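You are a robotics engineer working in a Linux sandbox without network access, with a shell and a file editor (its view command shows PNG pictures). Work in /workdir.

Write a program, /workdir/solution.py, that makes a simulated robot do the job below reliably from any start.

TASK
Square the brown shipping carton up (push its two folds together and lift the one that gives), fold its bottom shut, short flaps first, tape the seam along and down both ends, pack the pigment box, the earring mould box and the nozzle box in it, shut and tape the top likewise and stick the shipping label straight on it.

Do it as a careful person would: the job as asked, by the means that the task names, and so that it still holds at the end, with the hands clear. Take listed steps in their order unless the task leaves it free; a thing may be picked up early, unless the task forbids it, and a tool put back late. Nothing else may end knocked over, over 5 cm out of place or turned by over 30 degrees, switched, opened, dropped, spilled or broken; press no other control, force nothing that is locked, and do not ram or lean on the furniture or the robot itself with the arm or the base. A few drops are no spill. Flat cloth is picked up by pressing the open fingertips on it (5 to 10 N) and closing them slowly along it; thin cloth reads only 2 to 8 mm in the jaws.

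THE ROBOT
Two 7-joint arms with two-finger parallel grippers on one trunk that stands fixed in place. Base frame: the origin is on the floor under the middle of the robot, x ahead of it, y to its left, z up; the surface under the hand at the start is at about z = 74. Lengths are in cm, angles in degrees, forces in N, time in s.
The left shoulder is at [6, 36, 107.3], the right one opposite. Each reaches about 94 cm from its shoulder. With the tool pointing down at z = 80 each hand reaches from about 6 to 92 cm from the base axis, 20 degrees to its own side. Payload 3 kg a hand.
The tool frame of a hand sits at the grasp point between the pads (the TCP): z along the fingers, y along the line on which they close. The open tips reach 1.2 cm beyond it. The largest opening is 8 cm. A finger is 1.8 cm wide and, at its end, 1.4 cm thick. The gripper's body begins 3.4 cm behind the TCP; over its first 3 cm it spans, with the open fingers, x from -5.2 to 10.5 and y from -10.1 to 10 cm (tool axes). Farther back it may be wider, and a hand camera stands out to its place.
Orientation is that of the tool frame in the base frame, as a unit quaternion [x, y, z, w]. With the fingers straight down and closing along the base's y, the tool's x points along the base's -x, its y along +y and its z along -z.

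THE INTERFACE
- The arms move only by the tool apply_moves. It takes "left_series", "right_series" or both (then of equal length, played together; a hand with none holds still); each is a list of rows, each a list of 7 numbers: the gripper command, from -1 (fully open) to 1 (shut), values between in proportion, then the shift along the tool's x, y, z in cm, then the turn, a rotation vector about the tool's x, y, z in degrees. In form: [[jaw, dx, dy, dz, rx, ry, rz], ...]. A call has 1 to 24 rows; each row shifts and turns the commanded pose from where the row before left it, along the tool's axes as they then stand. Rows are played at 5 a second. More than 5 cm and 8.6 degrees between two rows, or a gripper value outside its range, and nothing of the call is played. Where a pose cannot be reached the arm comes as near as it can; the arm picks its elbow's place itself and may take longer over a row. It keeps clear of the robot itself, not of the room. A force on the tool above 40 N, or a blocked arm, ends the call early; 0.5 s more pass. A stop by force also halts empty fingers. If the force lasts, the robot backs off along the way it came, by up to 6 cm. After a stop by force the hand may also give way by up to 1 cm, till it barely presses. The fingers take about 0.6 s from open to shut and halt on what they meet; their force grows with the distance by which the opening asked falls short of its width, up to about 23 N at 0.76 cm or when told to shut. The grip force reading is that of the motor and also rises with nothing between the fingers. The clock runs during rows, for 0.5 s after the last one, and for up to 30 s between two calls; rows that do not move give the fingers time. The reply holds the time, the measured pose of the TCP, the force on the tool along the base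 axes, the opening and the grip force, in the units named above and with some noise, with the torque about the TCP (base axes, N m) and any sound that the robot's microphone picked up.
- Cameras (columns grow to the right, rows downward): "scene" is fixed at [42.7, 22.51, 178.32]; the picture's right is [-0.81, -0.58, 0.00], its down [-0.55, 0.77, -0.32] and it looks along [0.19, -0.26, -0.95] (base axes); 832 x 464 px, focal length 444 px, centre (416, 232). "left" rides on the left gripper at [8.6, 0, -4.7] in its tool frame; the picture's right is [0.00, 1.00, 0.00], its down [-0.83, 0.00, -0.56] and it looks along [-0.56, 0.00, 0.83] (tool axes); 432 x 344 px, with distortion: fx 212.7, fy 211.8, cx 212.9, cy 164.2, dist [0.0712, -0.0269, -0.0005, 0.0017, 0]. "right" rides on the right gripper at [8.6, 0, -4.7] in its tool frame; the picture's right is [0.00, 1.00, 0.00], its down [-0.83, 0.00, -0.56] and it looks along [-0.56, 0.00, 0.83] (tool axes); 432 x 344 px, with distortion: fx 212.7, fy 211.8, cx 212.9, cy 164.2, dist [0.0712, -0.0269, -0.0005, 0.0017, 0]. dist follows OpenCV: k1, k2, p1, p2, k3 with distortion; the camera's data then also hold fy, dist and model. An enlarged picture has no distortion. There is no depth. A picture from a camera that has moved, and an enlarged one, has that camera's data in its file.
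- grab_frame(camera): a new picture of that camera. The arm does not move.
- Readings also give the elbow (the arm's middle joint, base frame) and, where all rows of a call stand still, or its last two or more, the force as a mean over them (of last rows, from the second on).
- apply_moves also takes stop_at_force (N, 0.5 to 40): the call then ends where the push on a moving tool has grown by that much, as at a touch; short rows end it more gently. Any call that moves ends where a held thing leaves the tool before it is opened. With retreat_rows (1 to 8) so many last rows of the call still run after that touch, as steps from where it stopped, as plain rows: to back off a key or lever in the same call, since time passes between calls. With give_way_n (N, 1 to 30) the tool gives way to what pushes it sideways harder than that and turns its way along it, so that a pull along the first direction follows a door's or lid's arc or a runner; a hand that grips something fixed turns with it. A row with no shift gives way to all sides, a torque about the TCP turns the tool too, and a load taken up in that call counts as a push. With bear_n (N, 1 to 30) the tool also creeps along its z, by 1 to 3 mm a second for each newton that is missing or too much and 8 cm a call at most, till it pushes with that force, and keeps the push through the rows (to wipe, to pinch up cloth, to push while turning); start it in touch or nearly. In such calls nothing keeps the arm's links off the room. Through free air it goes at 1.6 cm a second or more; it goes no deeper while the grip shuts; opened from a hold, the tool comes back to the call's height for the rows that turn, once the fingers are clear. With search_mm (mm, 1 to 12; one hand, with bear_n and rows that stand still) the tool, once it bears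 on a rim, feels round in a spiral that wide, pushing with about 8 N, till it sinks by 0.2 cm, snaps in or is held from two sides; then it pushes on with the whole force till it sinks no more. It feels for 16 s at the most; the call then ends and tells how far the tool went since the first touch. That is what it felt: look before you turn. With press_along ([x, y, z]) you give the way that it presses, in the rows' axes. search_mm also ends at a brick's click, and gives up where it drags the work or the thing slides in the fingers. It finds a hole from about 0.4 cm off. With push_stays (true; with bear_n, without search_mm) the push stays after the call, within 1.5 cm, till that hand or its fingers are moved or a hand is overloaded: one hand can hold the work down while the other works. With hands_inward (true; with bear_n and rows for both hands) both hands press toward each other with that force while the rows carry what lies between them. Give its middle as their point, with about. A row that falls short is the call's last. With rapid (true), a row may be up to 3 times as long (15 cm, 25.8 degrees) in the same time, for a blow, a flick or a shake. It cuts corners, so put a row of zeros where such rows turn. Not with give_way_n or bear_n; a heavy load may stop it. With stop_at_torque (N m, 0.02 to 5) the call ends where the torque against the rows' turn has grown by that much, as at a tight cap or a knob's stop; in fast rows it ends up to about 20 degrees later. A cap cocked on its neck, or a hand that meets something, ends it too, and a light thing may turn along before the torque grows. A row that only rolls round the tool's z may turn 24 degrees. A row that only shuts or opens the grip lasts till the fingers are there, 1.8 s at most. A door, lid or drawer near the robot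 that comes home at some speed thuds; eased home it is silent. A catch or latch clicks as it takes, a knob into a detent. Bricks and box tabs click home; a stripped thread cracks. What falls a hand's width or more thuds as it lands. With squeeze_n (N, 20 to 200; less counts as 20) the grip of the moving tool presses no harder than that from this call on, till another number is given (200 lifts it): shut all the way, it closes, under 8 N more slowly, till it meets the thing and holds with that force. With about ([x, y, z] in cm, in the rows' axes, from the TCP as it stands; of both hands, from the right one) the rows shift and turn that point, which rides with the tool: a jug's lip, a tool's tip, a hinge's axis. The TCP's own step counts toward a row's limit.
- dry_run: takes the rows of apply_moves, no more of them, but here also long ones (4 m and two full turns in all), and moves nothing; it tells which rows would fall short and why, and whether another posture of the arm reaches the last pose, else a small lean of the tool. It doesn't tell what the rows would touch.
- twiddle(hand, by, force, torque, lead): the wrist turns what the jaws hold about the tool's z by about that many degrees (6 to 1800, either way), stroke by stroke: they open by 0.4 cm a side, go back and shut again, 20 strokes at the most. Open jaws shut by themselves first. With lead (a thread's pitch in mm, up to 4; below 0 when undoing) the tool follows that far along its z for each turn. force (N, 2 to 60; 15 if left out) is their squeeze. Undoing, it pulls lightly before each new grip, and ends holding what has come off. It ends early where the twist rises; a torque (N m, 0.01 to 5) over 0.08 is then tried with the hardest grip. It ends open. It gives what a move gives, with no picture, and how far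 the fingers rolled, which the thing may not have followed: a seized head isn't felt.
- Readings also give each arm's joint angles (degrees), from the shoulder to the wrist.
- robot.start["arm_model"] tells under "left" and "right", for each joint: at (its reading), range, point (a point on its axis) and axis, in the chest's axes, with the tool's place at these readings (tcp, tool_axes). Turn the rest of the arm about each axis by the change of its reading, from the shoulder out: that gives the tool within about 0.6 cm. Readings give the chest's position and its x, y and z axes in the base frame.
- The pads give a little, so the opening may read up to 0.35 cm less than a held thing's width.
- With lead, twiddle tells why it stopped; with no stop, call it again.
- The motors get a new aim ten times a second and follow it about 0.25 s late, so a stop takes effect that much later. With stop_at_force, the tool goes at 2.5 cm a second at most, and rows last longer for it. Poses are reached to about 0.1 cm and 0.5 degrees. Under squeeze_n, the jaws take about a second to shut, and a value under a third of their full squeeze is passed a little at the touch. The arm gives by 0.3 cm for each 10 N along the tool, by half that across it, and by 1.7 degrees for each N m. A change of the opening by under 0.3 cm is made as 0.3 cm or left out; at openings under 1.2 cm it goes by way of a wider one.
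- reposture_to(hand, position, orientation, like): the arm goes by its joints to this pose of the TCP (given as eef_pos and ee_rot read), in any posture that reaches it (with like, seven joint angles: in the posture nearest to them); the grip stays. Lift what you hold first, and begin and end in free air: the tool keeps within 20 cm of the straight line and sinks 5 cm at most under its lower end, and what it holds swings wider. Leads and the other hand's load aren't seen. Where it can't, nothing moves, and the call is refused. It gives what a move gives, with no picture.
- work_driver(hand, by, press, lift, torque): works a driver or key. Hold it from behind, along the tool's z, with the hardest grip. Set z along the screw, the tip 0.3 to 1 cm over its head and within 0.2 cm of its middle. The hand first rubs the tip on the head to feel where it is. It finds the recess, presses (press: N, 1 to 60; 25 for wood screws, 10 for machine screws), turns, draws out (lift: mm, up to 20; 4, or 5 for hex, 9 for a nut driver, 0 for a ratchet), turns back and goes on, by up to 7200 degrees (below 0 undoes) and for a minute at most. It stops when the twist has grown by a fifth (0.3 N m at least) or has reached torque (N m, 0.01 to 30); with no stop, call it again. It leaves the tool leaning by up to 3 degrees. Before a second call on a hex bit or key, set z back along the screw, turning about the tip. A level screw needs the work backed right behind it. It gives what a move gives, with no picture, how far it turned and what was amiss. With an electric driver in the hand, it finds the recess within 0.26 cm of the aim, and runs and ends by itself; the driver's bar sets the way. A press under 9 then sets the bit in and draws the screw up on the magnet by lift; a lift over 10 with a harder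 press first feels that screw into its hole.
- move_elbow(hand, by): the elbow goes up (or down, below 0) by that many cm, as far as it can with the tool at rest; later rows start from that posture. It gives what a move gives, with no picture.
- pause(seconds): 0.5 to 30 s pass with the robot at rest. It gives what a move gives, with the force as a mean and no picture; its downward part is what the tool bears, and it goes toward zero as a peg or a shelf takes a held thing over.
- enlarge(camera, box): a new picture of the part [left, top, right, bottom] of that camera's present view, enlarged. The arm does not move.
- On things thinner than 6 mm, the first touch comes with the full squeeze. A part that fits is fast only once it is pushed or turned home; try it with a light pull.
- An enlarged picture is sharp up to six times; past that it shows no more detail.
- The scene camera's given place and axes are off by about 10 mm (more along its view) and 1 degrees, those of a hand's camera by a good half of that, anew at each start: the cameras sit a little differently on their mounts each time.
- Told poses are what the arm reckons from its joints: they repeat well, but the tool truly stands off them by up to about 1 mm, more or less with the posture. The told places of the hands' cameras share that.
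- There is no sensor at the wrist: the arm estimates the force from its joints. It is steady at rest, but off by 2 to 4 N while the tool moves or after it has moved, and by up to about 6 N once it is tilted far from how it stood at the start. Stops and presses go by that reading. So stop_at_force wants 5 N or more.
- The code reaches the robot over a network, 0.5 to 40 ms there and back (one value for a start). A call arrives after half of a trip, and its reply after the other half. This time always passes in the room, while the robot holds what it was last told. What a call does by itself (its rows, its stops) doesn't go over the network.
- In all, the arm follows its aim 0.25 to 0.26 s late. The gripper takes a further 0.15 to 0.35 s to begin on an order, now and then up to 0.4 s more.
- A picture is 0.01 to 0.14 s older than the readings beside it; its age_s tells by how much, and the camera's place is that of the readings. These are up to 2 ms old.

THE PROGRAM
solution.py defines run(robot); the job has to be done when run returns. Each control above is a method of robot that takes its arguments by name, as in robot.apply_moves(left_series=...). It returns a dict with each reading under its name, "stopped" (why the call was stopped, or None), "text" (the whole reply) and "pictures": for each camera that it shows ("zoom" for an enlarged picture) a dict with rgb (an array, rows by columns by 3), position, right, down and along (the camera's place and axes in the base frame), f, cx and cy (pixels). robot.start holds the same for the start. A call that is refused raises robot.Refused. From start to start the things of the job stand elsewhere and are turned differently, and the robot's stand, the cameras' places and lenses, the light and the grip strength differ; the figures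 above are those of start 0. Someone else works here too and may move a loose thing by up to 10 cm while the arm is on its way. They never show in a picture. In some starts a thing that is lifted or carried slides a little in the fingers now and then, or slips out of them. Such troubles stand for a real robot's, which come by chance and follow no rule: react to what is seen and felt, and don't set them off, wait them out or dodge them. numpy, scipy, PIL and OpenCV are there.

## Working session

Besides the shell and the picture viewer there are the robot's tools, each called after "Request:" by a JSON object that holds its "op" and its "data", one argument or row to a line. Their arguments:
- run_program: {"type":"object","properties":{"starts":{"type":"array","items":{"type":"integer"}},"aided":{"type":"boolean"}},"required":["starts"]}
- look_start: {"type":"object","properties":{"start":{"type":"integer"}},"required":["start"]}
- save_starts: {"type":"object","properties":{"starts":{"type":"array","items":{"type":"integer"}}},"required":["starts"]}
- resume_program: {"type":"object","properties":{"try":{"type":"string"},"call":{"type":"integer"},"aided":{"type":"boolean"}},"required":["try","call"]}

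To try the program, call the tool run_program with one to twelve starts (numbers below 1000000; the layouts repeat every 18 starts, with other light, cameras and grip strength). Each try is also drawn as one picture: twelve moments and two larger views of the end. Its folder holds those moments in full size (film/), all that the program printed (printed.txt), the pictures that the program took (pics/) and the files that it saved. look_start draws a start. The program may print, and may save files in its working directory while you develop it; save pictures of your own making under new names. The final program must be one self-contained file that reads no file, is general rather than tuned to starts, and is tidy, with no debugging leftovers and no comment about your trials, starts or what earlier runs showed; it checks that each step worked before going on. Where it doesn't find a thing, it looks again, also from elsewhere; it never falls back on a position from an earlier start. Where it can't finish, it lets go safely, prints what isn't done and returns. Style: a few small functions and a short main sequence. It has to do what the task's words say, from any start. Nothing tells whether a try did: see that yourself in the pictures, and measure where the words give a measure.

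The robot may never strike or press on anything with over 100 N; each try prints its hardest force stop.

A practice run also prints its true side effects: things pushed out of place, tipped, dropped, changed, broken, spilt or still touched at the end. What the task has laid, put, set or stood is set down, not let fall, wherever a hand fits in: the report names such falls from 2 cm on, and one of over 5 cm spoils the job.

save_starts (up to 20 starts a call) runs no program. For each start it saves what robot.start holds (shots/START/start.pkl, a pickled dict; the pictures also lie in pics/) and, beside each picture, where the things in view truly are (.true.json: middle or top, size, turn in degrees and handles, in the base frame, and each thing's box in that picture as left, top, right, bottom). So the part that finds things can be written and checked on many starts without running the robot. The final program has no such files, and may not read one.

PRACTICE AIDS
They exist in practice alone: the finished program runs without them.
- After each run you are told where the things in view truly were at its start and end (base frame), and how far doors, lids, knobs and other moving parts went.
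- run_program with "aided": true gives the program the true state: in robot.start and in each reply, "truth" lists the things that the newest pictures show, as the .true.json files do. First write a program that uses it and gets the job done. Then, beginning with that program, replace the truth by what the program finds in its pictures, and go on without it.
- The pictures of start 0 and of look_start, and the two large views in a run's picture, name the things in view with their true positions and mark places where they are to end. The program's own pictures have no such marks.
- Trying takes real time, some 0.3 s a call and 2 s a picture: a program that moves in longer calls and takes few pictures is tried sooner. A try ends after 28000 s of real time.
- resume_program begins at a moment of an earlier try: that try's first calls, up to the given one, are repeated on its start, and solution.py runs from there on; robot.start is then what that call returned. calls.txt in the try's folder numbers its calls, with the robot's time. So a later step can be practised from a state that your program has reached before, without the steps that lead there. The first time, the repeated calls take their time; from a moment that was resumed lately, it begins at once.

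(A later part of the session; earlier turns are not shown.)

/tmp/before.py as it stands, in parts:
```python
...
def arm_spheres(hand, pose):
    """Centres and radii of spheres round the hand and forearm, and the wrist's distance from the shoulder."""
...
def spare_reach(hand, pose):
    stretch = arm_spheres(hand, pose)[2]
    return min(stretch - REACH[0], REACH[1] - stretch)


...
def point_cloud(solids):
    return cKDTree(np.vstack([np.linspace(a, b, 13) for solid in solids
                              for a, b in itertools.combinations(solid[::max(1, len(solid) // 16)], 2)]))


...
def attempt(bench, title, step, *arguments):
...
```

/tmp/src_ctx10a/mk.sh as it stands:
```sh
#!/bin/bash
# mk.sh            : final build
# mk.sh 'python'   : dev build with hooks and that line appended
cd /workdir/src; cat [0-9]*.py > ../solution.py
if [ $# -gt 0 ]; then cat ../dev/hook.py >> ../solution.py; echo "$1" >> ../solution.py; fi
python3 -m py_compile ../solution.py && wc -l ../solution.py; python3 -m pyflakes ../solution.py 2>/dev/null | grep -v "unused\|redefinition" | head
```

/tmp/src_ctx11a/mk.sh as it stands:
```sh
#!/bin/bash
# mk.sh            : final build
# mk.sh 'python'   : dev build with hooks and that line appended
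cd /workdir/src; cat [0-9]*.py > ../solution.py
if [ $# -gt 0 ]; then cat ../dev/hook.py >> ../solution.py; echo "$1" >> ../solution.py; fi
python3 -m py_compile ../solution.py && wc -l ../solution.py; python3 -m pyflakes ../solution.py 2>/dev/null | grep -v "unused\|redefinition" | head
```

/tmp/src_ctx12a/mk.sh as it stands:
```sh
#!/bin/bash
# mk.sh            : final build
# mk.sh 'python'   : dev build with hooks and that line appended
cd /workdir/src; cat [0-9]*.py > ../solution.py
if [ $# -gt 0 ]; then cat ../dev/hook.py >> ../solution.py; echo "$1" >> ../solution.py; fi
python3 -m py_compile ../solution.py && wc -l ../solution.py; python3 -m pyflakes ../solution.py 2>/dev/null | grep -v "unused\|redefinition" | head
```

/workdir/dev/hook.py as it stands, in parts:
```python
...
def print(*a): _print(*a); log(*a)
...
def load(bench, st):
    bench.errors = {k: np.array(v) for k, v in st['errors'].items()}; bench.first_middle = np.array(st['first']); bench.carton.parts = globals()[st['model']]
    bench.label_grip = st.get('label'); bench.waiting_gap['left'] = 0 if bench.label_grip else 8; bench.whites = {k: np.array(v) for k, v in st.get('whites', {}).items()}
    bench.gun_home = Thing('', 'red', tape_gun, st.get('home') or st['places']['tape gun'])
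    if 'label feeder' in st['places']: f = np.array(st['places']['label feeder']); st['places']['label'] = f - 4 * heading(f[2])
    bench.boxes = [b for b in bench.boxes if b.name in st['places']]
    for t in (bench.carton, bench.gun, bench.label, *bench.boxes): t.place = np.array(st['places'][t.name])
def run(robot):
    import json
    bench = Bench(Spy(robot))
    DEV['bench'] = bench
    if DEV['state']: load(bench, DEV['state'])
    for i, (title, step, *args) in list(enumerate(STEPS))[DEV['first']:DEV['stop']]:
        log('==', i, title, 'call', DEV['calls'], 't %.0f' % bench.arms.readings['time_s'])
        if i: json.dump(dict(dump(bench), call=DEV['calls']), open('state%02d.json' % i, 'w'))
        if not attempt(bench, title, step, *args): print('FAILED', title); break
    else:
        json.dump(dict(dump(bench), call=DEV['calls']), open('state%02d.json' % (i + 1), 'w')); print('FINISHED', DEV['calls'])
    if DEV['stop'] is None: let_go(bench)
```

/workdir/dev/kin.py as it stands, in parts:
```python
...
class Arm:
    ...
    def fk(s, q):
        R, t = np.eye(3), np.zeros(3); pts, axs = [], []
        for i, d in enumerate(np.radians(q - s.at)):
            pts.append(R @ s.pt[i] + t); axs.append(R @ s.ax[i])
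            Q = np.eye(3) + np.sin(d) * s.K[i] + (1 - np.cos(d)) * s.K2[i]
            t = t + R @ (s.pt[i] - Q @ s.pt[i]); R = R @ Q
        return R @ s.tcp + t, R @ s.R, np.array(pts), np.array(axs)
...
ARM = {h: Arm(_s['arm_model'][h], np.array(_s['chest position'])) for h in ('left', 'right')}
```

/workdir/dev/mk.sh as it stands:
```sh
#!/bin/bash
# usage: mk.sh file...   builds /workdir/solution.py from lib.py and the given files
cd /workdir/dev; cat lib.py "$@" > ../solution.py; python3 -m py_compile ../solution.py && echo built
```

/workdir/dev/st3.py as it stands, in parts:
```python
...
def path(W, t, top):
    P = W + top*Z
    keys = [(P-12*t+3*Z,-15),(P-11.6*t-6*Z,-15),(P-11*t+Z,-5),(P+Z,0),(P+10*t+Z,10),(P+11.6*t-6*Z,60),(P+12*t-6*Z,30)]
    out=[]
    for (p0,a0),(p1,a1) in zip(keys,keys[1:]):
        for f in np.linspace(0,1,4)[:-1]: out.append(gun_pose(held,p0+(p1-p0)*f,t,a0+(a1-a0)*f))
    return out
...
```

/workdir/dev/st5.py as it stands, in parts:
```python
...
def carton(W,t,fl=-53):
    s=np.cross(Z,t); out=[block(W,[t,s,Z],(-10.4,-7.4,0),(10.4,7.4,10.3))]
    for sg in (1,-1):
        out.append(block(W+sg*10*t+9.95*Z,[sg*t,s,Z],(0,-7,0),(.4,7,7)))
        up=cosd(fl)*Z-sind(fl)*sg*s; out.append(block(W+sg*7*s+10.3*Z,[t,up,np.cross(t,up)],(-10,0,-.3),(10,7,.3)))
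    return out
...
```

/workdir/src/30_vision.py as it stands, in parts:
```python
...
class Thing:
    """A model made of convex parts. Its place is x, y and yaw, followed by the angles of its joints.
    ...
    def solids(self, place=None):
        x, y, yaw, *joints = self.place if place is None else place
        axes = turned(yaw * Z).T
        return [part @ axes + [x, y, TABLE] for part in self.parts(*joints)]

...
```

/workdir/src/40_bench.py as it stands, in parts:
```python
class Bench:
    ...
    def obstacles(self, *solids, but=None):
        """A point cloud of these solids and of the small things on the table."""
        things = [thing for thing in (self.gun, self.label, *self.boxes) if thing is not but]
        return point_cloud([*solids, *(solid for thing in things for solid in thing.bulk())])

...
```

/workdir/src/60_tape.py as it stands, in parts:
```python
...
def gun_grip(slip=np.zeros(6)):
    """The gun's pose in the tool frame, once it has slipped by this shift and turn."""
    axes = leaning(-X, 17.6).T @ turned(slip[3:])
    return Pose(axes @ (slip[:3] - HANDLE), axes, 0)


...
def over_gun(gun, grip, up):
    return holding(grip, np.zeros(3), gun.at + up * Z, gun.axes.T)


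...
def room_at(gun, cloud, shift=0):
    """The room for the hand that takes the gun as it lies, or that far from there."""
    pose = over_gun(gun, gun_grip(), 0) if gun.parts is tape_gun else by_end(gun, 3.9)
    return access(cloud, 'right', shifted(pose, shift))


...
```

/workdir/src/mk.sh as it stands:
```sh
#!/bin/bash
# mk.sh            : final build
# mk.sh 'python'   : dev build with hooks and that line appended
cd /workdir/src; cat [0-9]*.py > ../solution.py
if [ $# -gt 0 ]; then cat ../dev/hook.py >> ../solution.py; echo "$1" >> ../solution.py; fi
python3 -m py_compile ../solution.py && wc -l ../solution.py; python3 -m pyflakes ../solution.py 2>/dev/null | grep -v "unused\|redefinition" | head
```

```bash
cd /workdir && sed -n 200,222p runs/129_start401/calls.txt | tr '\n' ';'; ls runs/129_start401/film runs/129_start401; echo; grep -n "" runs/129_start410/calls.txt | sed -n 585,640p | cut -d: -f2 | tr '\n' ';'
```

```text
200 320.8 s apply_moves;201 324.5 s apply_moves;202 328.8 s apply_moves;203 330.7 s apply_moves;204 331.8 s apply_moves;205 332.9 s apply_moves;206 334.0 s apply_moves;207 335.7 s apply_moves;208 337.4 s apply_moves;209 339.1 s apply_moves;210 340.9 s apply_moves;211 342.6 s apply_moves;212 344.6 s apply_moves;213 346.0 s apply_moves;214 347.4 s apply_moves;215 351.5 s apply_moves;216 352.3 s reposture_to;217 356.4 s apply_moves;218 357.7 s apply_moves;219 361.4 s apply_moves;220 362.2 s reposture_to;221 364.4 s reposture_to;222 364.4 s grab_frame;runs/129_start401:
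calls.txt
film
film.png
pics
printed.txt
solution.py

runs/129_start401/film:
00_0s.png
01_43s.png
02_75s.png
03_139s.png
04_195s.png
05_294s.png
06_358s.png
07_398s.png
08_426s.png
09_481s.png
10_509s.png
11_534s.png

585 977.0 s apply_moves;586 978.1 s apply_moves;587 979.3 s apply_moves;588 980.4 s apply_moves;589 981.5 s apply_moves;590 983.2 s apply_moves;591 985.0 s apply_moves;592 986.7 s apply_moves;593 988.4 s apply_moves;594 990.2 s apply_moves;595 992.3 s apply_moves;596 993.6 s apply_moves;597 995.3 s apply_moves;598 998.1 s reposture_to;599 999.3 s apply_moves;600 1000.0 s reposture_to;601 1005.1 s apply_moves;602 1007.8 s apply_moves;603 1011.4 s reposture_to;604 1014.5 s apply_moves;605 1015.3 s reposture_to;606 1016.0 s reposture_to;607 1016.1 s grab_frame;608 1016.2 s grab_frame;609 1016.2 s grab_frame;610 1020.5 s apply_moves;611 1021.2 s reposture_to;612 1023.2 s reposture_to;613 1023.3 s grab_frame;614 1030.2 s apply_moves;615 1030.3 s grab_frame;616 1031.2 s apply_moves;617 1035.2 s apply_moves;618 1035.9 s reposture_to;619 1041.9 s apply_moves;620 1041.9 s grab_frame;621 1042.9 s apply_moves;622 1046.0 s apply_moves;623 1046.8 s reposture_to;624 1058.3 s apply_moves;625 1061.4 s apply_moves;626 1062.2 s reposture_to;627 1063.3 s reposture_to;628 1063.4 s grab_frame;629 1063.5 s grab_frame;630 1063.5 s grab_frame;631 1067.8 s apply_moves;632 1068.6 s reposture_to;633 1069.6 s reposture_to;634 1069.7 s grab_frame;635 1076.6 s apply_moves;636 1076.6 s grab_frame;637 1077.6 s apply_moves;638 1081.5 s apply_moves;639 1082.2 s reposture_to;640 1088.2 s apply_moves;
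```

View /workdir/runs/130_start401/seq.jpg

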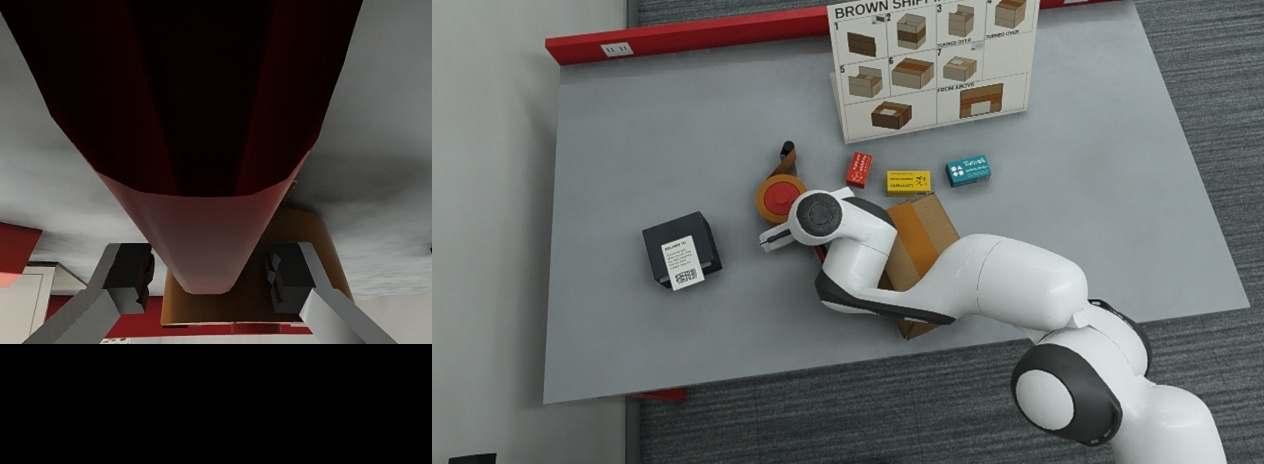

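View /workdir/runs/129_start410/film.png

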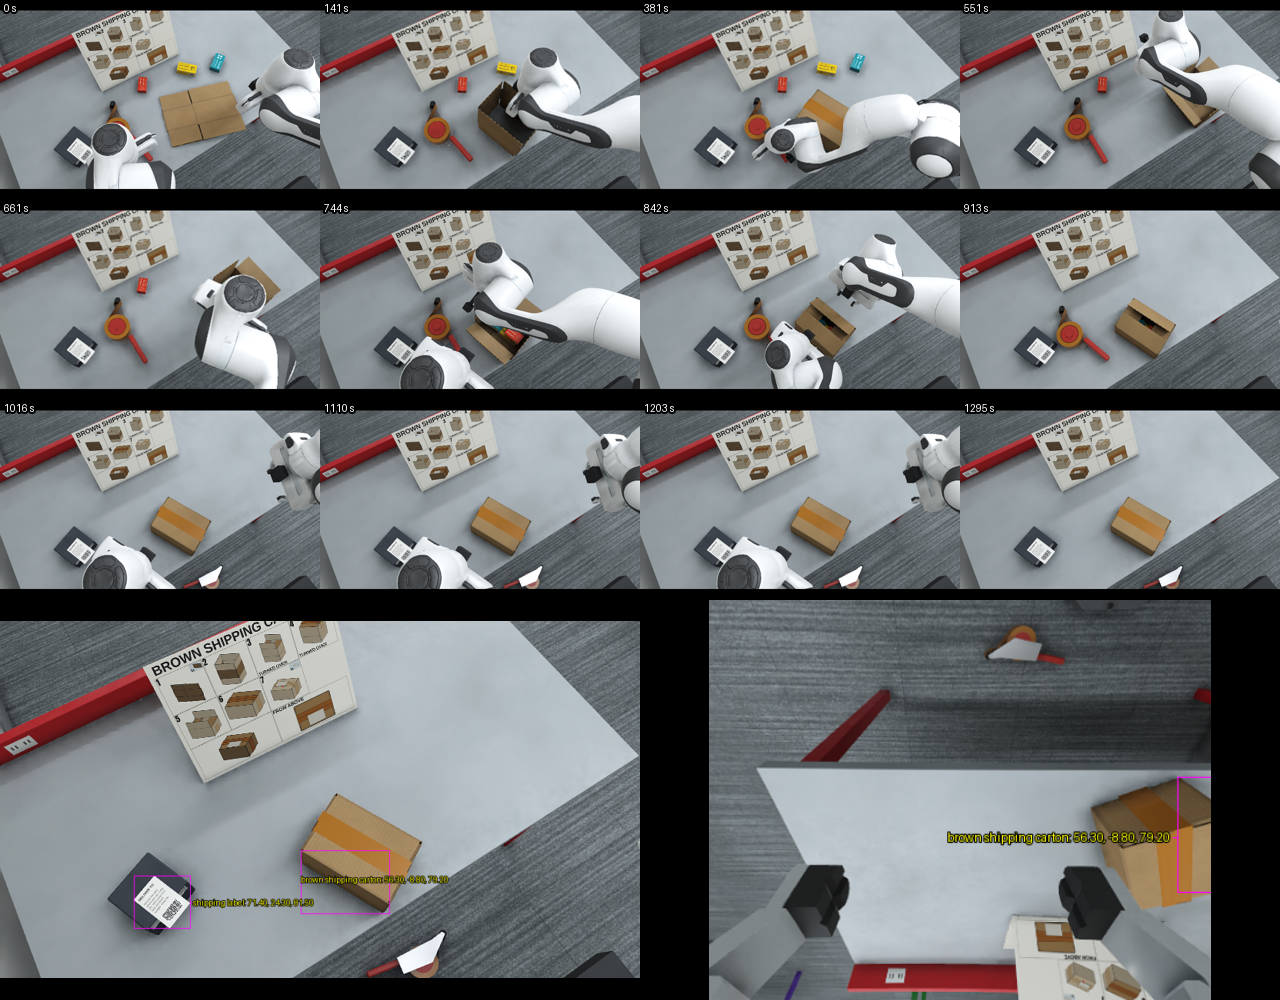

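Request:
{"op": "resume_program", "data": {
  "try": "129_start410",
  "call": 602,
  "aided": true
}}

```text
start 410: the program ran to its end; ended at 1010 s after 2 calls; force stops 1, the hardest at 40 N; side effects: po nozzles was dropped, not set down; pigment box was let fall 3 cm into its place; picture: runs/131_start410/film.png
truly, at the start (base frame, cm): brown shipping carton middle [63.2, -21.3, 74.2], turned -108.0 degrees; pigment box middle [82.6, -34.3, 75.7], turned 45.0 degrees; brown shipping carton inside top [58.9, -19.9, 81.3], turned -108.0 degrees; earring mould box middle [77.8, -49.0, 75.5], turned 125.0 degrees; nozzle box middle [86.5, -12.1, 75.4], turned -35.0 degrees; shipping label middle [71.4, 24.3, 81.5], turned -67.0 degrees; brown shipping carton back bottom flap middle [50.7, -32.0, 75.1], turned to 0.0 degrees (shut 90.0, open 0.0); brown shipping carton back wall middle [58.9, -34.6, 75.1], turned to 178.0 degrees (shut 90.0, open 0.0); brown shipping carton back top flap middle [67.2, -37.3, 75.1], turned to 0.0 degrees (shut 90.0, open 0.0); red tape gun middle [69.0, 6.6, 76.9], turned 11.0 degrees; brown shipping carton front bottom flap middle [55.0, -18.7, 74.2], turned to 0.0 degrees (shut 90.0, open 0.0); brown shipping carton left bottom flap middle [56.2, -15.9, 74.8], turned to 0.0 degrees (shut 90.0, open 0.0); brown shipping carton left wall middle [64.1, -18.4, 74.8], turned to 2.0 degrees (shut 90.0, open 0.0); label feeder middle [74.7, 25.8, 77.7], turned -67.0 degrees; brown shipping carton front top flap middle [71.4, -23.9, 74.2], turned to 0.0 degrees (shut 90.0, open 0.0); brown shipping carton left top flap middle [72.0, -20.9, 74.8], turned to 0.0 degrees (shut 90.0, open 0.0)
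truly, at the end (base frame, cm): brown shipping carton middle [52.3, -11.0, 79.2], turned 2.0 degrees; pigment box middle [50.1, -17.8, 76.4], turned -178.0 degrees; brown shipping carton inside top [52.6, -18.2, 74.8], turned 2.0 degrees; earring mould box middle [58.2, -17.3, 77.9], turned 2.0 degrees; nozzle box middle [72.5, -28.0, 75.4], turned -80.0 degrees; shipping label middle [71.4, 24.3, 81.5], turned -67.0 degrees; brown shipping carton front top flap middle [52.4, -13.8, 86.6], turned to 50.4 degrees (shut 90.0, open 0.0); red tape gun middle [64.6, -2.6, 76.7], turned 1.0 degrees; brown shipping carton right top flap middle [59.4, -18.0, 84.0], turned to 88.0 degrees (shut 90.0, open 0.0); brown shipping carton back top flap middle [53.1, -22.6, 86.6], turned to 50.7 degrees (shut 90.0, open 0.0); brown shipping carton left top flap middle [46.1, -18.3, 84.0], turned to 88.0 degrees (shut 90.0, open 0.0); label feeder middle [74.7, 25.8, 77.7], turned -67.0 degrees; brown shipping carton right bottom flap middle [59.4, -18.1, 74.6], turned to 89.7 degrees (shut 90.0, open 0.0); brown shipping carton front bottom flap middle [52.4, -14.6, 74.2], turned to 89.9 degrees (shut 90.0, open 0.0); brown shipping carton back wall middle [53.2, -25.4, 79.3], turned to 91.7 degrees (shut 90.0, open 0.0); brown shipping carton left wall middle [42.6, -18.6, 79.2], turned to 88.3 degrees (shut 90.0, open 0.0)
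truly, parts that move: brown shipping carton back bottom flap turns from 90 (shut) to 0 (open) degrees: 0 at the start, -95.4 to 90.7 on the way, 89.9 at the end; brown shipping carton back wall turns from 90 (shut) to 0 (open) degrees: 178 at the start, 45 to 178 on the way, 91.7 at the end; brown shipping carton back top flap turns from 90 (shut) to 0 (open) degrees: 0 at the start, -94.4 to 90.7 on the way, 50.7 at the end; brown shipping carton front bottom flap turns from 90 (shut) to 0 (open) degrees: 0 at the start, -94.7 to 90.3 on the way, 89.9 at the end; brown shipping carton left bottom flap turns from 90 (shut) to 0 (open) degrees: 0 at the start, 0 to 109.5 on the way, 89.7 at the end; brown shipping carton left wall turns from 90 (shut) to 0 (open) degrees: 2 at the start, 2 to 135 on the way, 88.3 at the end; brown shipping carton front top flap turns from 90 (shut) to 0 (open) degrees: 0 at the start, -94.5 to 90.3 on the way, 50.4 at the end; brown shipping carton left top flap turns from 90 (shut) to 0 (open) degrees: 0 at the start, -1.2 to 109.6 on the way, 88 at the end
time_s: 1009.5
right_eef_pos: [64.8, 4.11, 104.95]
right_ee_rot: [-0.093, 0.984, 0.014, 0.152]
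right_ft_force: [0.5, 1.3, 0.2]
right_wrist_torque: [-0.42, -0.13, -0.05]
right_finger_gap: 0.0
right_gripper_force: 30.6
right_joint angles: [-5.2, 30.9, 49.4, 94.9, -39.3, 53.2, 47.0]
right_elbow: [27.3, -31.71, 131.59]
right joints allow a turn about the tool's z of: [80.0, -270.0]
stops so far: 1, the hardest at 40 N
[{'name': 'red tape gun', 'centre': [64.6, -2.6, 76.7], 'size': [30.7, 12.5, 5.8], 'yaw': 1.0, 'tilt': 176, 'foot_top_z': [72.7, 80.8], 'handles': [[55.2, -1.2, 76.1]]}]
```

```bash
cd /workdir && src/mk.sh >/dev/null && cat > dev/r1.py <<'E'
import sys,glob,json; sys.path.insert(0,'/workdir'); sys.path.insert(0,'/workdir/dev')
from solution import *
from kin import ARM
np.set_printoptions(precision=1,suppress=True,linewidth=200)
def info(cp,gp):
    c=Thing('','card',carton_on_flaps,[*cp,90,90,90,90,90]); g=Thing('','red',tape_gun,gp); cloud=point_cloud(c.solids())
    pose=over_gun(g,gun_grip(),0); cen,rad,_=arm_spheres('right',pose); d=cloud.query(cen)[0]-rad
    return 'room %.1f reach %.1f'%(room_at(g,cloud),spare_reach('right',pose)), d[-10:], 'hand %.1f'%d[:-10].min()
print(*info([60.8,-16,17],[76.8,6.2,18])); print(*info([60.8,-16,17],[73.7,10.9,-3]))
p,R,pts,ax=ARM['right'].fk(np.array([2.9, 67.1, 38.6, 74.2, -61.0, 39.0, 43.8])); print(p); print(pts); print(ax)
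print(arm_spheres('right',Pose(p,R,4.5))[0][-10:])
seen=set()
for f in sorted(glob.glob('/workdir/runs/1[12]*/state09.json'))[::-1]:
    s=json.load(open(f)); n=int(f.split('start')[1].split('/')[0])%18
    if n in seen: continue
    seen.add(n); print(n,np.array(s['places']['carton'][:3]),np.array(s['home']),*info(s['places']['carton'][:3],s['home']))
E
python3 dev/r1.py
```

```text
room -0.3 reach 6.4 [ 2.8  3.2  6.1  7.8  8.9 -0.3  1.7  5.   9.3 15. ] hand 2.3
room 5.3 reach 5.4 [10.7 11.6 13.7 15.  14.7  7.2  6.9  8.  10.8 15.6] hand 5.3
[73.8  3.5 78.3]
[[  6.  -36.  107.3]
 [  6.  -36.  107.3]
 [ 35.1 -34.5 119.6]
 [ 37.3 -29.3 113.6]
 [ 63.7  -6.3  95.8]
 [ 63.7  -6.3  95.8]
 [ 70.8   2.5  87.8]]
[[ 0.   0.   1. ]
 [-0.1  1.   0. ]
 [ 0.9  0.   0.4]
 [-0.3  0.8  0.6]
 [ 0.5  0.6 -0.6]
 [-0.8  0.5 -0.2]
 [ 0.3  0.1 -0.9]]
[[ 69.6   2.1  91.6]
 [ 68.    1.6  96.3]
 [ 66.5   1.  101. ]
 [ 56.3   3.6  94.5]
 [ 51.4   0.6  98.5]
 [ 60.5  -3.2  95.1]
 [ 55.6  -6.2  99.1]
 [ 50.6  -9.2 103. ]
 [ 45.7 -12.2 107. ]
 [ 40.7 -15.1 110.9]]
1 [ 44.4 -23.4  41.5] [44.2 11.7 -4. ] room 9.3 reach 24.2 [19.4 20.5 22.5 24.2 25.2 16.4 17.3 19.6 23.  27.1] hand 14.3
0 [ 59.2 -17.   24.7] [63.7 21.2  4.7] room 6.3 reach 6.3 [21.5 22.2 23.8 25.2 24.4 17.4 16.2 15.8 16.7 19.6] hand 16.0
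17 [ 50.5 -12.4  38.4] [59.4 26.1 -5.1] room 4.1 reach 4.1 [20.4 21.  22.6 22.4 22.2 14.8 13.9 14.1 14.9 16.4] hand 15.0
15 [ 53.5 -13.6  34.5] [64.9 18.4 -4.8] room 6.6 reach 6.6 [14.1 14.8 16.6 17.7 18.2  9.7 10.  11.4 13.5 16.4] hand 8.8
14 [ 58.4 -17.3  24.4] [68.9  6.7 11.1] room -0.1 reach 12.4 [ 5.1  6.1  8.8 11.3 12.7  3.1  5.   8.4 13.  18.8] hand -0.1
13 [ 58.7 -16.9  19.1] [63.6 12.8 -2.1] room 9.8 reach 11.7 [15.3 16.2 18.  18.7 18.5 11.2 10.9 12.4 16.  21. ] hand 9.8
10 [ 54.3 -25.5  24.2] [57.  11.1 -1.4] room 12.0 reach 17.4 [21.8 22.7 24.4 25.6 25.7 18.  17.8 18.9 21.3 25.1] hand 16.4
9 [ 57.5 -16.   26.8] [63.3 14.9  0.7] room 9.2 reach 10.7 [14.6 15.6 17.6 19.4 19.6 11.5 11.5 12.9 15.7 20. ] hand 9.2
6 [ 63.3 -19.3  17.1] [79.6  5.   3.7] room 2.7 reach 4.3 [ 6.9  7.4  9.7 11.9 12.4  3.8  4.3  6.1  9.1 14.1] hand 2.7
4 [ 60.3 -18.2  22.2] [67.9 17.7 -3.8] room 5.2 reach 5.2 [20.  20.9 22.6 24.  23.2 16.3 15.  14.7 15.5 18.4] hand 14.6
16 [ 56.3 -16.7  27.5] [65.4  7.2  3.2] room 0.9 reach 14.5 [ 6.3  7.5 10.2 12.6 13.9  4.5  6.4  9.8 14.3 19.9] hand 0.9
12 [ 58.2 -15.9  21.8] [60.4 14.8 -7.8] room 10.6 reach 11.8 [17.9 18.9 20.8 21.2 20.9 13.9 13.3 14.4 17.5 22.1] hand 12.6
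2 [ 57.7 -15.7  21.1] [60.8 17.9 -4.2] room 9.7 reach 9.7 [19.7 20.6 22.3 22.6 21.8 15.3 14.2 14.5 16.9 20.9] hand 14.3
5 [ 60.4 -16.8  17. ] [73.7 11.  -6.5] room 5.1 reach 5.1 [12.  12.8 15.  16.1 15.7  8.4  7.9  8.7 11.  15.4] hand 6.5
11 [ 58.6 -15.8  24. ] [61.5 15.8  8.5] room 10.2 reach 11.9 [15.7 16.4 18.2 19.7 19.6 11.8 11.6 13.  16.4 21.3] hand 10.2
8 [ 59.8 -20.1  19. ] [61.5 11.6  4.9] room 11.7 reach 14.6 [17.2 17.8 19.5 20.5 20.7 12.8 12.6 14.5 18.4 23.4] hand 11.8
7 [ 59.8 -16.5  23.9] [60.3 18.7  1.3] room 10.0 reach 10.0 [21.  21.9 23.5 24.4 23.8 16.8 15.9 16.2 18.5 22.4] hand 15.6
3 [ 61.7 -20.1  16.8] [68.9 10.9 -6.6] room 8.7 reach 8.7 [16.8 17.7 19.5 20.5 20.  12.9 12.2 12.9 15.7 20.1] hand 11.3
```

View /workdir/runs/129_start407/film.png

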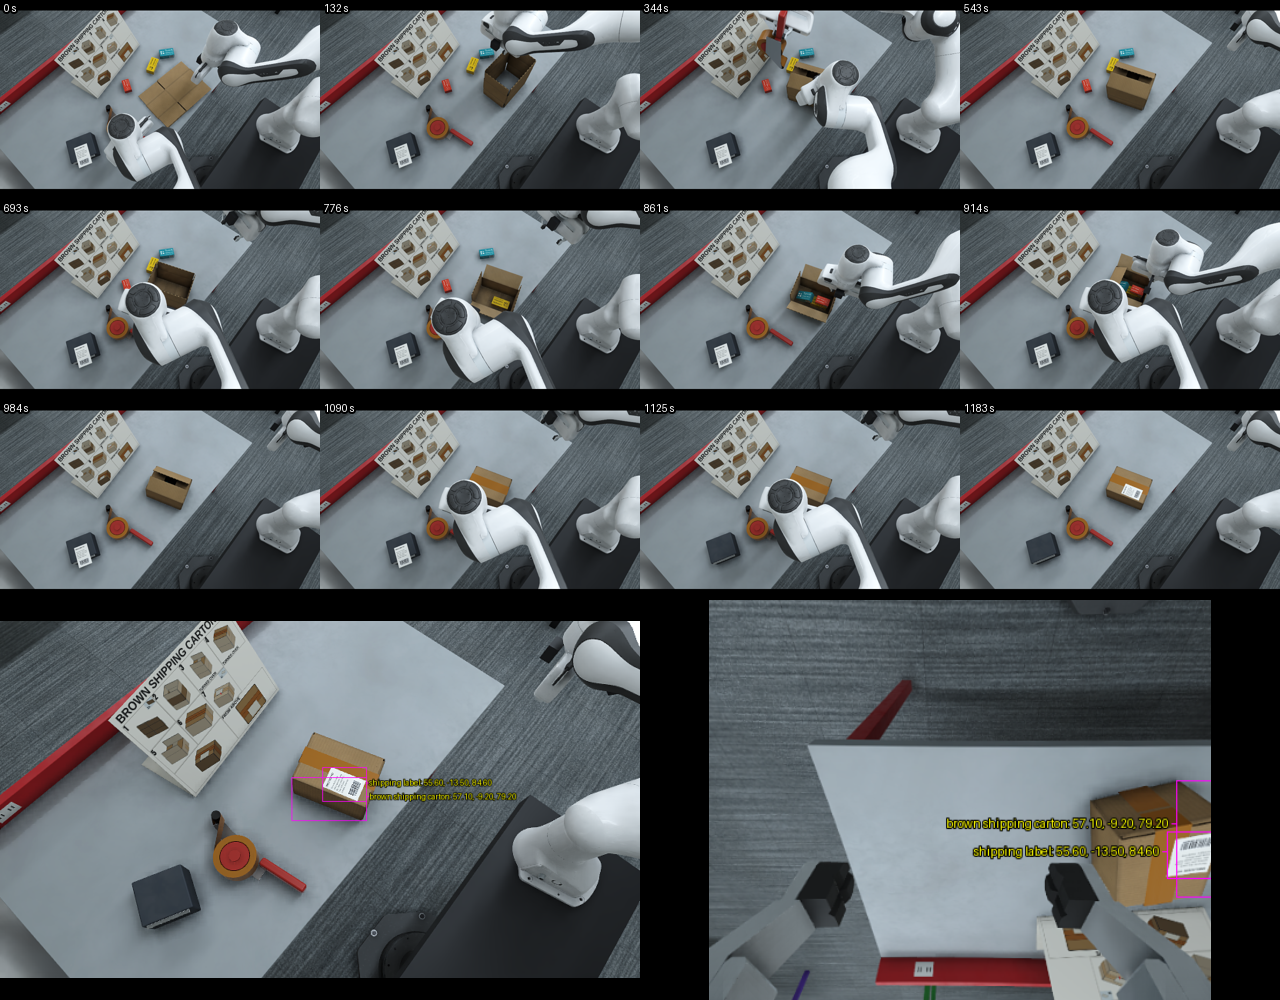

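```bash
cd /workdir && python3 - <<'E'
import sys; sys.path.insert(0,'dev'); from ed import sub
sub('60','''    gun, cloud = bench.gun, bench.obstacles(*bench.carton.solids(), but=bench.gun)
''','''    taller = [solid + 2.5 * Z for solid in bench.carton.solids()]       # the forearm comes low in the taping posture
    gun, cloud = bench.gun, bench.obstacles(*taller, but=bench.gun)
''')
sub('90','''        (f'fold the long {end} flaps', fold_long_flaps), (f'tape the {end}', tape_seam),
        ('put the tape gun back', put_gun_back)]


''','''        (f'fold the long {end} flaps', fold_long_flaps), (f'tape the {end}', tape_seam), CAN_WAIT]


CAN_WAIT = ('put the tape gun aside', put_gun_back)
''')
sub('90',"('see it sit straight', check_label)]","('see it sit straight', check_label),\n         ('put the tape gun back', put_gun_back)]")
sub('90',"lambda step: attempt(bench, *step), STEPS","lambda step: attempt(bench, *step) or step is CAN_WAIT, STEPS")
E
sed -i "s/        if not attempt(bench, title, step, \*args): print/        if not attempt(bench, title, step, *args) and 'aside' not in title: print/" dev/hook.py; src/mk.sh "TRIES=5"
```

```text
1642 ../solution.py
```

Request:
{"op": "run_program", "data": {
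  "starts": [401,407,410],
  "aided": true
}}

```text
start 401: the program ran to its end; ended at 21 s after 24 calls; force stops 0; side effects: none; picture: runs/132_start401/film.png
truly, at the start (base frame, cm): brown shipping carton middle [61.3, -16.0, 74.2], turned -76.0 degrees; pigment box middle [81.1, -18.5, 75.7], turned 82.0 degrees; brown shipping carton inside top [57.0, -17.0, 81.3], turned -76.0 degrees; earring mould box middle [82.5, -31.9, 75.5], turned -84.0 degrees; nozzle box middle [86.0, -8.7, 75.4], turned -24.0 degrees; shipping label middle [68.2, 28.3, 81.5], turned -77.0 degrees; brown shipping carton back bottom flap middle [56.2, -31.6, 75.1], turned to 0.0 degrees (shut 90.0, open 0.0); brown shipping carton back wall middle [64.6, -29.6, 75.1], turned to 178.0 degrees (shut 90.0, open 0.0); brown shipping carton back top flap middle [73.0, -27.6, 75.1], turned to 0.0 degrees (shut 90.0, open 0.0); brown shipping carton front bottom flap middle [52.9, -18.0, 74.2], turned to 0.0 degrees (shut 90.0, open 0.0); brown shipping carton left bottom flap middle [52.6, -15.0, 74.8], turned to 0.0 degrees (shut 90.0, open 0.0); brown shipping carton left wall middle [60.6, -13.1, 74.8], turned to 2.0 degrees (shut 90.0, open 0.0); brown shipping carton front top flap middle [69.7, -14.0, 74.2], turned to 0.0 degrees (shut 90.0, open 0.0); brown shipping carton left top flap middle [68.6, -11.1, 74.8], turned to 0.0 degrees (shut 90.0, open 0.0)
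truly, at the end (base frame, cm): brown shipping carton middle [61.3, -16.0, 74.2], turned -76.0 degrees; pigment box middle [81.1, -18.5, 75.7], turned 82.0 degrees; brown shipping carton inside top [57.0, -17.0, 81.3], turned -76.0 degrees; earring mould box middle [82.5, -31.9, 75.5], turned -84.0 degrees; nozzle box middle [86.0, -8.7, 75.4], turned -24.0 degrees; shipping label middle [68.2, 28.3, 81.5], turned -77.0 degrees
truly, parts that move: brown shipping carton back bottom flap turns from 90 (shut) to 0 (open) degrees: 0 at the start, 0 to 0 on the way, 0 at the end; brown shipping carton back wall turns from 90 (shut) to 0 (open) degrees: 178 at the start, 178 to 178 on the way, 178 at the end; brown shipping carton back top flap turns from 90 (shut) to 0 (open) degrees: 0 at the start, 0 to 0 on the way, 0 at the end; brown shipping carton front bottom flap turns from 90 (shut) to 0 (open) degrees: 0 at the start, 0 to 0 on the way, 0 at the end; brown shipping carton left bottom flap turns from 90 (shut) to 0 (open) degrees: 0 at the start, 0 to 0 on the way, 0 at the end; brown shipping carton left wall turns from 90 (shut) to 0 (open) degrees: 2 at the start, 2 to 2 on the way, 2 at the end; brown shipping carton front top flap turns from 90 (shut) to 0 (open) degrees: 0 at the start, 0 to 0 on the way, 0 at the end; brown shipping carton left top flap turns from 90 (shut) to 0 (open) degrees: 0 at the start, 0 to 0 on the way, 0 at the end
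Trying to find the things: locate() takes 2 positional arguments but 3 were given
Trying to find the things: locate() takes 2 positional arguments but 3 were given
Trying to find the things: locate() takes 2 positional arguments but 3 were given
Trying to find the things: locate() takes 2 positional arguments but 3 were given
Trying to find the things: locate() takes 2 positional arguments but 3 were given
FAILED find the things

start 407: the program ran to its end; ended at 21 s after 24 calls; force stops 0; side effects: none; picture: runs/132_start407/film.png
truly, at the start (base frame, cm): brown shipping carton middle [57.2, -11.0, 74.2], turned -97.0 degrees; pigment box middle [76.7, -22.2, 75.7], turned -69.0 degrees; brown shipping carton inside top [52.7, -10.5, 81.3], turned -97.0 degrees; earring mould box middle [76.1, -34.2, 75.5], turned -130.0 degrees; nozzle box middle [79.0, -3.1, 75.4], turned -31.0 degrees; shipping label middle [67.0, 37.0, 81.5], turned -117.0 degrees; brown shipping carton back bottom flap middle [46.8, -23.8, 75.1], turned to 0.0 degrees (shut 90.0, open 0.0); brown shipping carton back wall middle [55.4, -24.9, 75.1], turned to 178.0 degrees (shut 90.0, open 0.0); red tape gun middle [61.5, 15.8, 76.9], turned 8.0 degrees; brown shipping carton back top flap middle [63.9, -26.0, 75.1], turned to 0.0 degrees (shut 90.0, open 0.0); brown shipping carton front bottom flap middle [48.6, -9.9, 74.2], turned to 0.0 degrees (shut 90.0, open 0.0); brown shipping carton left bottom flap middle [49.4, -7.0, 74.8], turned to 0.0 degrees (shut 90.0, open 0.0); brown shipping carton left wall middle [57.5, -8.1, 74.8], turned to 2.0 degrees (shut 90.0, open 0.0); brown shipping carton front top flap middle [65.7, -12.1, 74.2], turned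 to 0.0 degrees (shut 90.0, open 0.0); label feeder middle [70.2, 35.4, 77.7], turned -117.0 degrees; brown shipping carton left top flap middle [65.7, -9.1, 74.8], turned to 0.0 degrees (shut 90.0, open 0.0)
truly, at the end (base frame, cm): brown shipping carton middle [57.2, -11.0, 74.2], turned -97.0 degrees; pigment box middle [76.7, -22.2, 75.7], turned -69.0 degrees; brown shipping carton inside top [52.7, -10.5, 81.3], turned -97.0 degrees; earring mould box middle [76.1, -34.2, 75.5], turned -130.0 degrees; nozzle box middle [79.0, -3.1, 75.4], turned -31.0 degrees; shipping label middle [67.0, 37.0, 81.5], turned -117.0 degrees; brown shipping carton right bottom flap middle [46.8, -26.8, 74.4], turned to -0.0 degrees (shut 90.0, open 0.0)
truly, parts that move: brown shipping carton back bottom flap turns from 90 (shut) to 0 (open) degrees: 0 at the start, 0 to 0 on the way, 0 at the end; brown shipping carton back wall turns from 90 (shut) to 0 (open) degrees: 178 at the start, 178 to 178 on the way, 178 at the end; brown shipping carton back top flap turns from 90 (shut) to 0 (open) degrees: 0 at the start, 0 to 0 on the way, 0 at the end; brown shipping carton front bottom flap turns from 90 (shut) to 0 (open) degrees: 0 at the start, 0 to 0 on the way, 0 at the end; brown shipping carton left bottom flap turns from 90 (shut) to 0 (open) degrees: 0 at the start, 0 to 0 on the way, 0 at the end; brown shipping carton left wall turns from 90 (shut) to 0 (open) degrees: 2 at the start, 2 to 2 on the way, 2 at the end; brown shipping carton front top flap turns from 90 (shut) to 0 (open) degrees: 0 at the start, 0 to 0 on the way, 0 at the end; brown shipping carton left top flap turns from 90 (shut) to 0 (open) degrees: 0 at the start, 0 to 0 on the way, 0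 at the end
Trying to find the things: locate() takes 2 positional arguments but 3 were given
Trying to find the things: locate() takes 2 positional arguments but 3 were given
Trying to find the things: locate() takes 2 positional arguments but 3 were given
Trying to find the things: locate() takes 2 positional arguments but 3 were given
Trying to find the things: locate() takes 2 positional arguments but 3 were given
FAILED find the things

start 410: the program ran to its end; ended at 22 s after 24 calls; force stops 0; side effects: none; picture: runs/132_start410/film.png
truly, at the start (base frame, cm): brown shipping carton middle [63.2, -21.3, 74.2], turned -108.0 degrees; pigment box middle [82.6, -34.3, 75.7], turned 45.0 degrees; brown shipping carton inside top [58.9, -19.9, 81.3], turned -108.0 degrees; earring mould box middle [77.8, -49.0, 75.5], turned 125.0 degrees; nozzle box middle [86.5, -12.1, 75.4], turned -35.0 degrees; shipping label middle [71.4, 24.3, 81.5], turned -67.0 degrees; brown shipping carton back bottom flap middle [50.7, -32.0, 75.1], turned to 0.0 degrees (shut 90.0, open 0.0); brown shipping carton back wall middle [58.9, -34.6, 75.1], turned to 178.0 degrees (shut 90.0, open 0.0); brown shipping carton back top flap middle [67.2, -37.3, 75.1], turned to 0.0 degrees (shut 90.0, open 0.0); red tape gun middle [69.0, 6.6, 76.9], turned 11.0 degrees; brown shipping carton front bottom flap middle [55.0, -18.7, 74.2], turned to 0.0 degrees (shut 90.0, open 0.0); brown shipping carton left bottom flap middle [56.2, -15.9, 74.8], turned to 0.0 degrees (shut 90.0, open 0.0); brown shipping carton left wall middle [64.1, -18.4, 74.8], turned to 2.0 degrees (shut 90.0, open 0.0); label feeder middle [74.7, 25.8, 77.7], turned -67.0 degrees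; brown shipping carton front top flap middle [71.4, -23.9, 74.2], turned to 0.0 degrees (shut 90.0, open 0.0); brown shipping carton left top flap middle [72.0, -20.9, 74.8], turned to 0.0 degrees (shut 90.0, open 0.0)
truly, at the end (base frame, cm): brown shipping carton middle [63.2, -21.3, 74.2], turned -108.0 degrees; pigment box middle [82.6, -34.3, 75.7], turned 45.0 degrees; brown shipping carton inside top [58.9, -19.9, 81.3], turned -108.0 degrees; earring mould box middle [77.8, -49.0, 75.5], turned 125.0 degrees; nozzle box middle [86.5, -12.1, 75.4], turned -35.0 degrees; shipping label middle [71.4, 24.3, 81.5], turned -67.0 degrees; brown shipping carton right bottom flap middle [50.2, -35.0, 74.4], turned to -0.0 degrees (shut 90.0, open 0.0); brown shipping carton back bottom flap middle [50.7, -32.0, 75.1], turned to 0.0 degrees (shut 90.0, open 0.0); brown shipping carton right wall middle [58.0, -37.5, 74.4], turned to 2.0 degrees (shut 90.0, open 0.0)
truly, parts that move: brown shipping carton back bottom flap turns from 90 (shut) to 0 (open) degrees: 0 at the start, 0 to 0 on the way, 0 at the end; brown shipping carton back wall turns from 90 (shut) to 0 (open) degrees: 178 at the start, 178 to 178 on the way, 178 at the end; brown shipping carton back top flap turns from 90 (shut) to 0 (open) degrees: 0 at the start, 0 to 0 on the way, 0 at the end; brown shipping carton front bottom flap turns from 90 (shut) to 0 (open) degrees: 0 at the start, 0 to 0 on the way, 0 at the end; brown shipping carton left bottom flap turns from 90 (shut) to 0 (open) degrees: 0 at the start, 0 to 0 on the way, 0 at the end; brown shipping carton left wall turns from 90 (shut) to 0 (open) degrees: 2 at the start, 2 to 2 on the way, 2 at the end; brown shipping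 carton front top flap turns from 90 (shut) to 0 (open) degrees: 0 at the start, 0 to 0 on the way, 0 at the end; brown shipping carton left top flap turns from 90 (shut) to 0 (open) degrees: 0 at the start, 0 to 0 on the way, 0 at the end
Trying to find the things: locate() takes 2 positional arguments but 3 were given
Trying to find the things: locate() takes 2 positional arguments but 3 were given
Trying to find the things: locate() takes 2 positional arguments but 3 were given
Trying to find the things: locate() takes 2 positional arguments but 3 were given
Trying to find the things: locate() takes 2 positional arguments but 3 were given
FAILED find the things
```

```bash
cd /workdir && python3 dev/sum.py 132_ | cut -c1-200
```

```text
##### 132_start401
== 0 find the things call 0 t 0
Trying to find the things: locate() takes 2 positional arguments but 3 were given
Trying to find the things: locate() takes 2 positional arguments but 3 were given
Trying to find the things: locate() takes 2 positional arguments but 3 were given
Trying to find the things: locate() takes 2 positional arguments but 3 were given
Trying to find the things: locate() takes 2 positional arguments but 3 were given
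FAILED find the things
carton 
##### 132_start407
Trying to find the things: locate() takes 2 positional arguments but 3 were given
Trying to find the things: locate() takes 2 positional arguments but 3 were given
Trying to find the things: locate() takes 2 positional arguments but 3 were given
Trying to find the things: locate() takes 2 positional arguments but 3 were given
Trying to find the things: locate() takes 2 positional arguments but 3 were given
FAILED find the things
carton 
##### 132_start410
Trying to find the things: locate() takes 2 positional arguments but 3 were given
Trying to find the things: locate() takes 2 positional arguments but 3 were given
Trying to find the things: locate() takes 2 positional arguments but 3 were given
Trying to find the things: locate() takes 2 positional arguments but 3 were given
Trying to find the things: locate() takes 2 positional arguments but 3 were given
FAILED find the things
carton 
```

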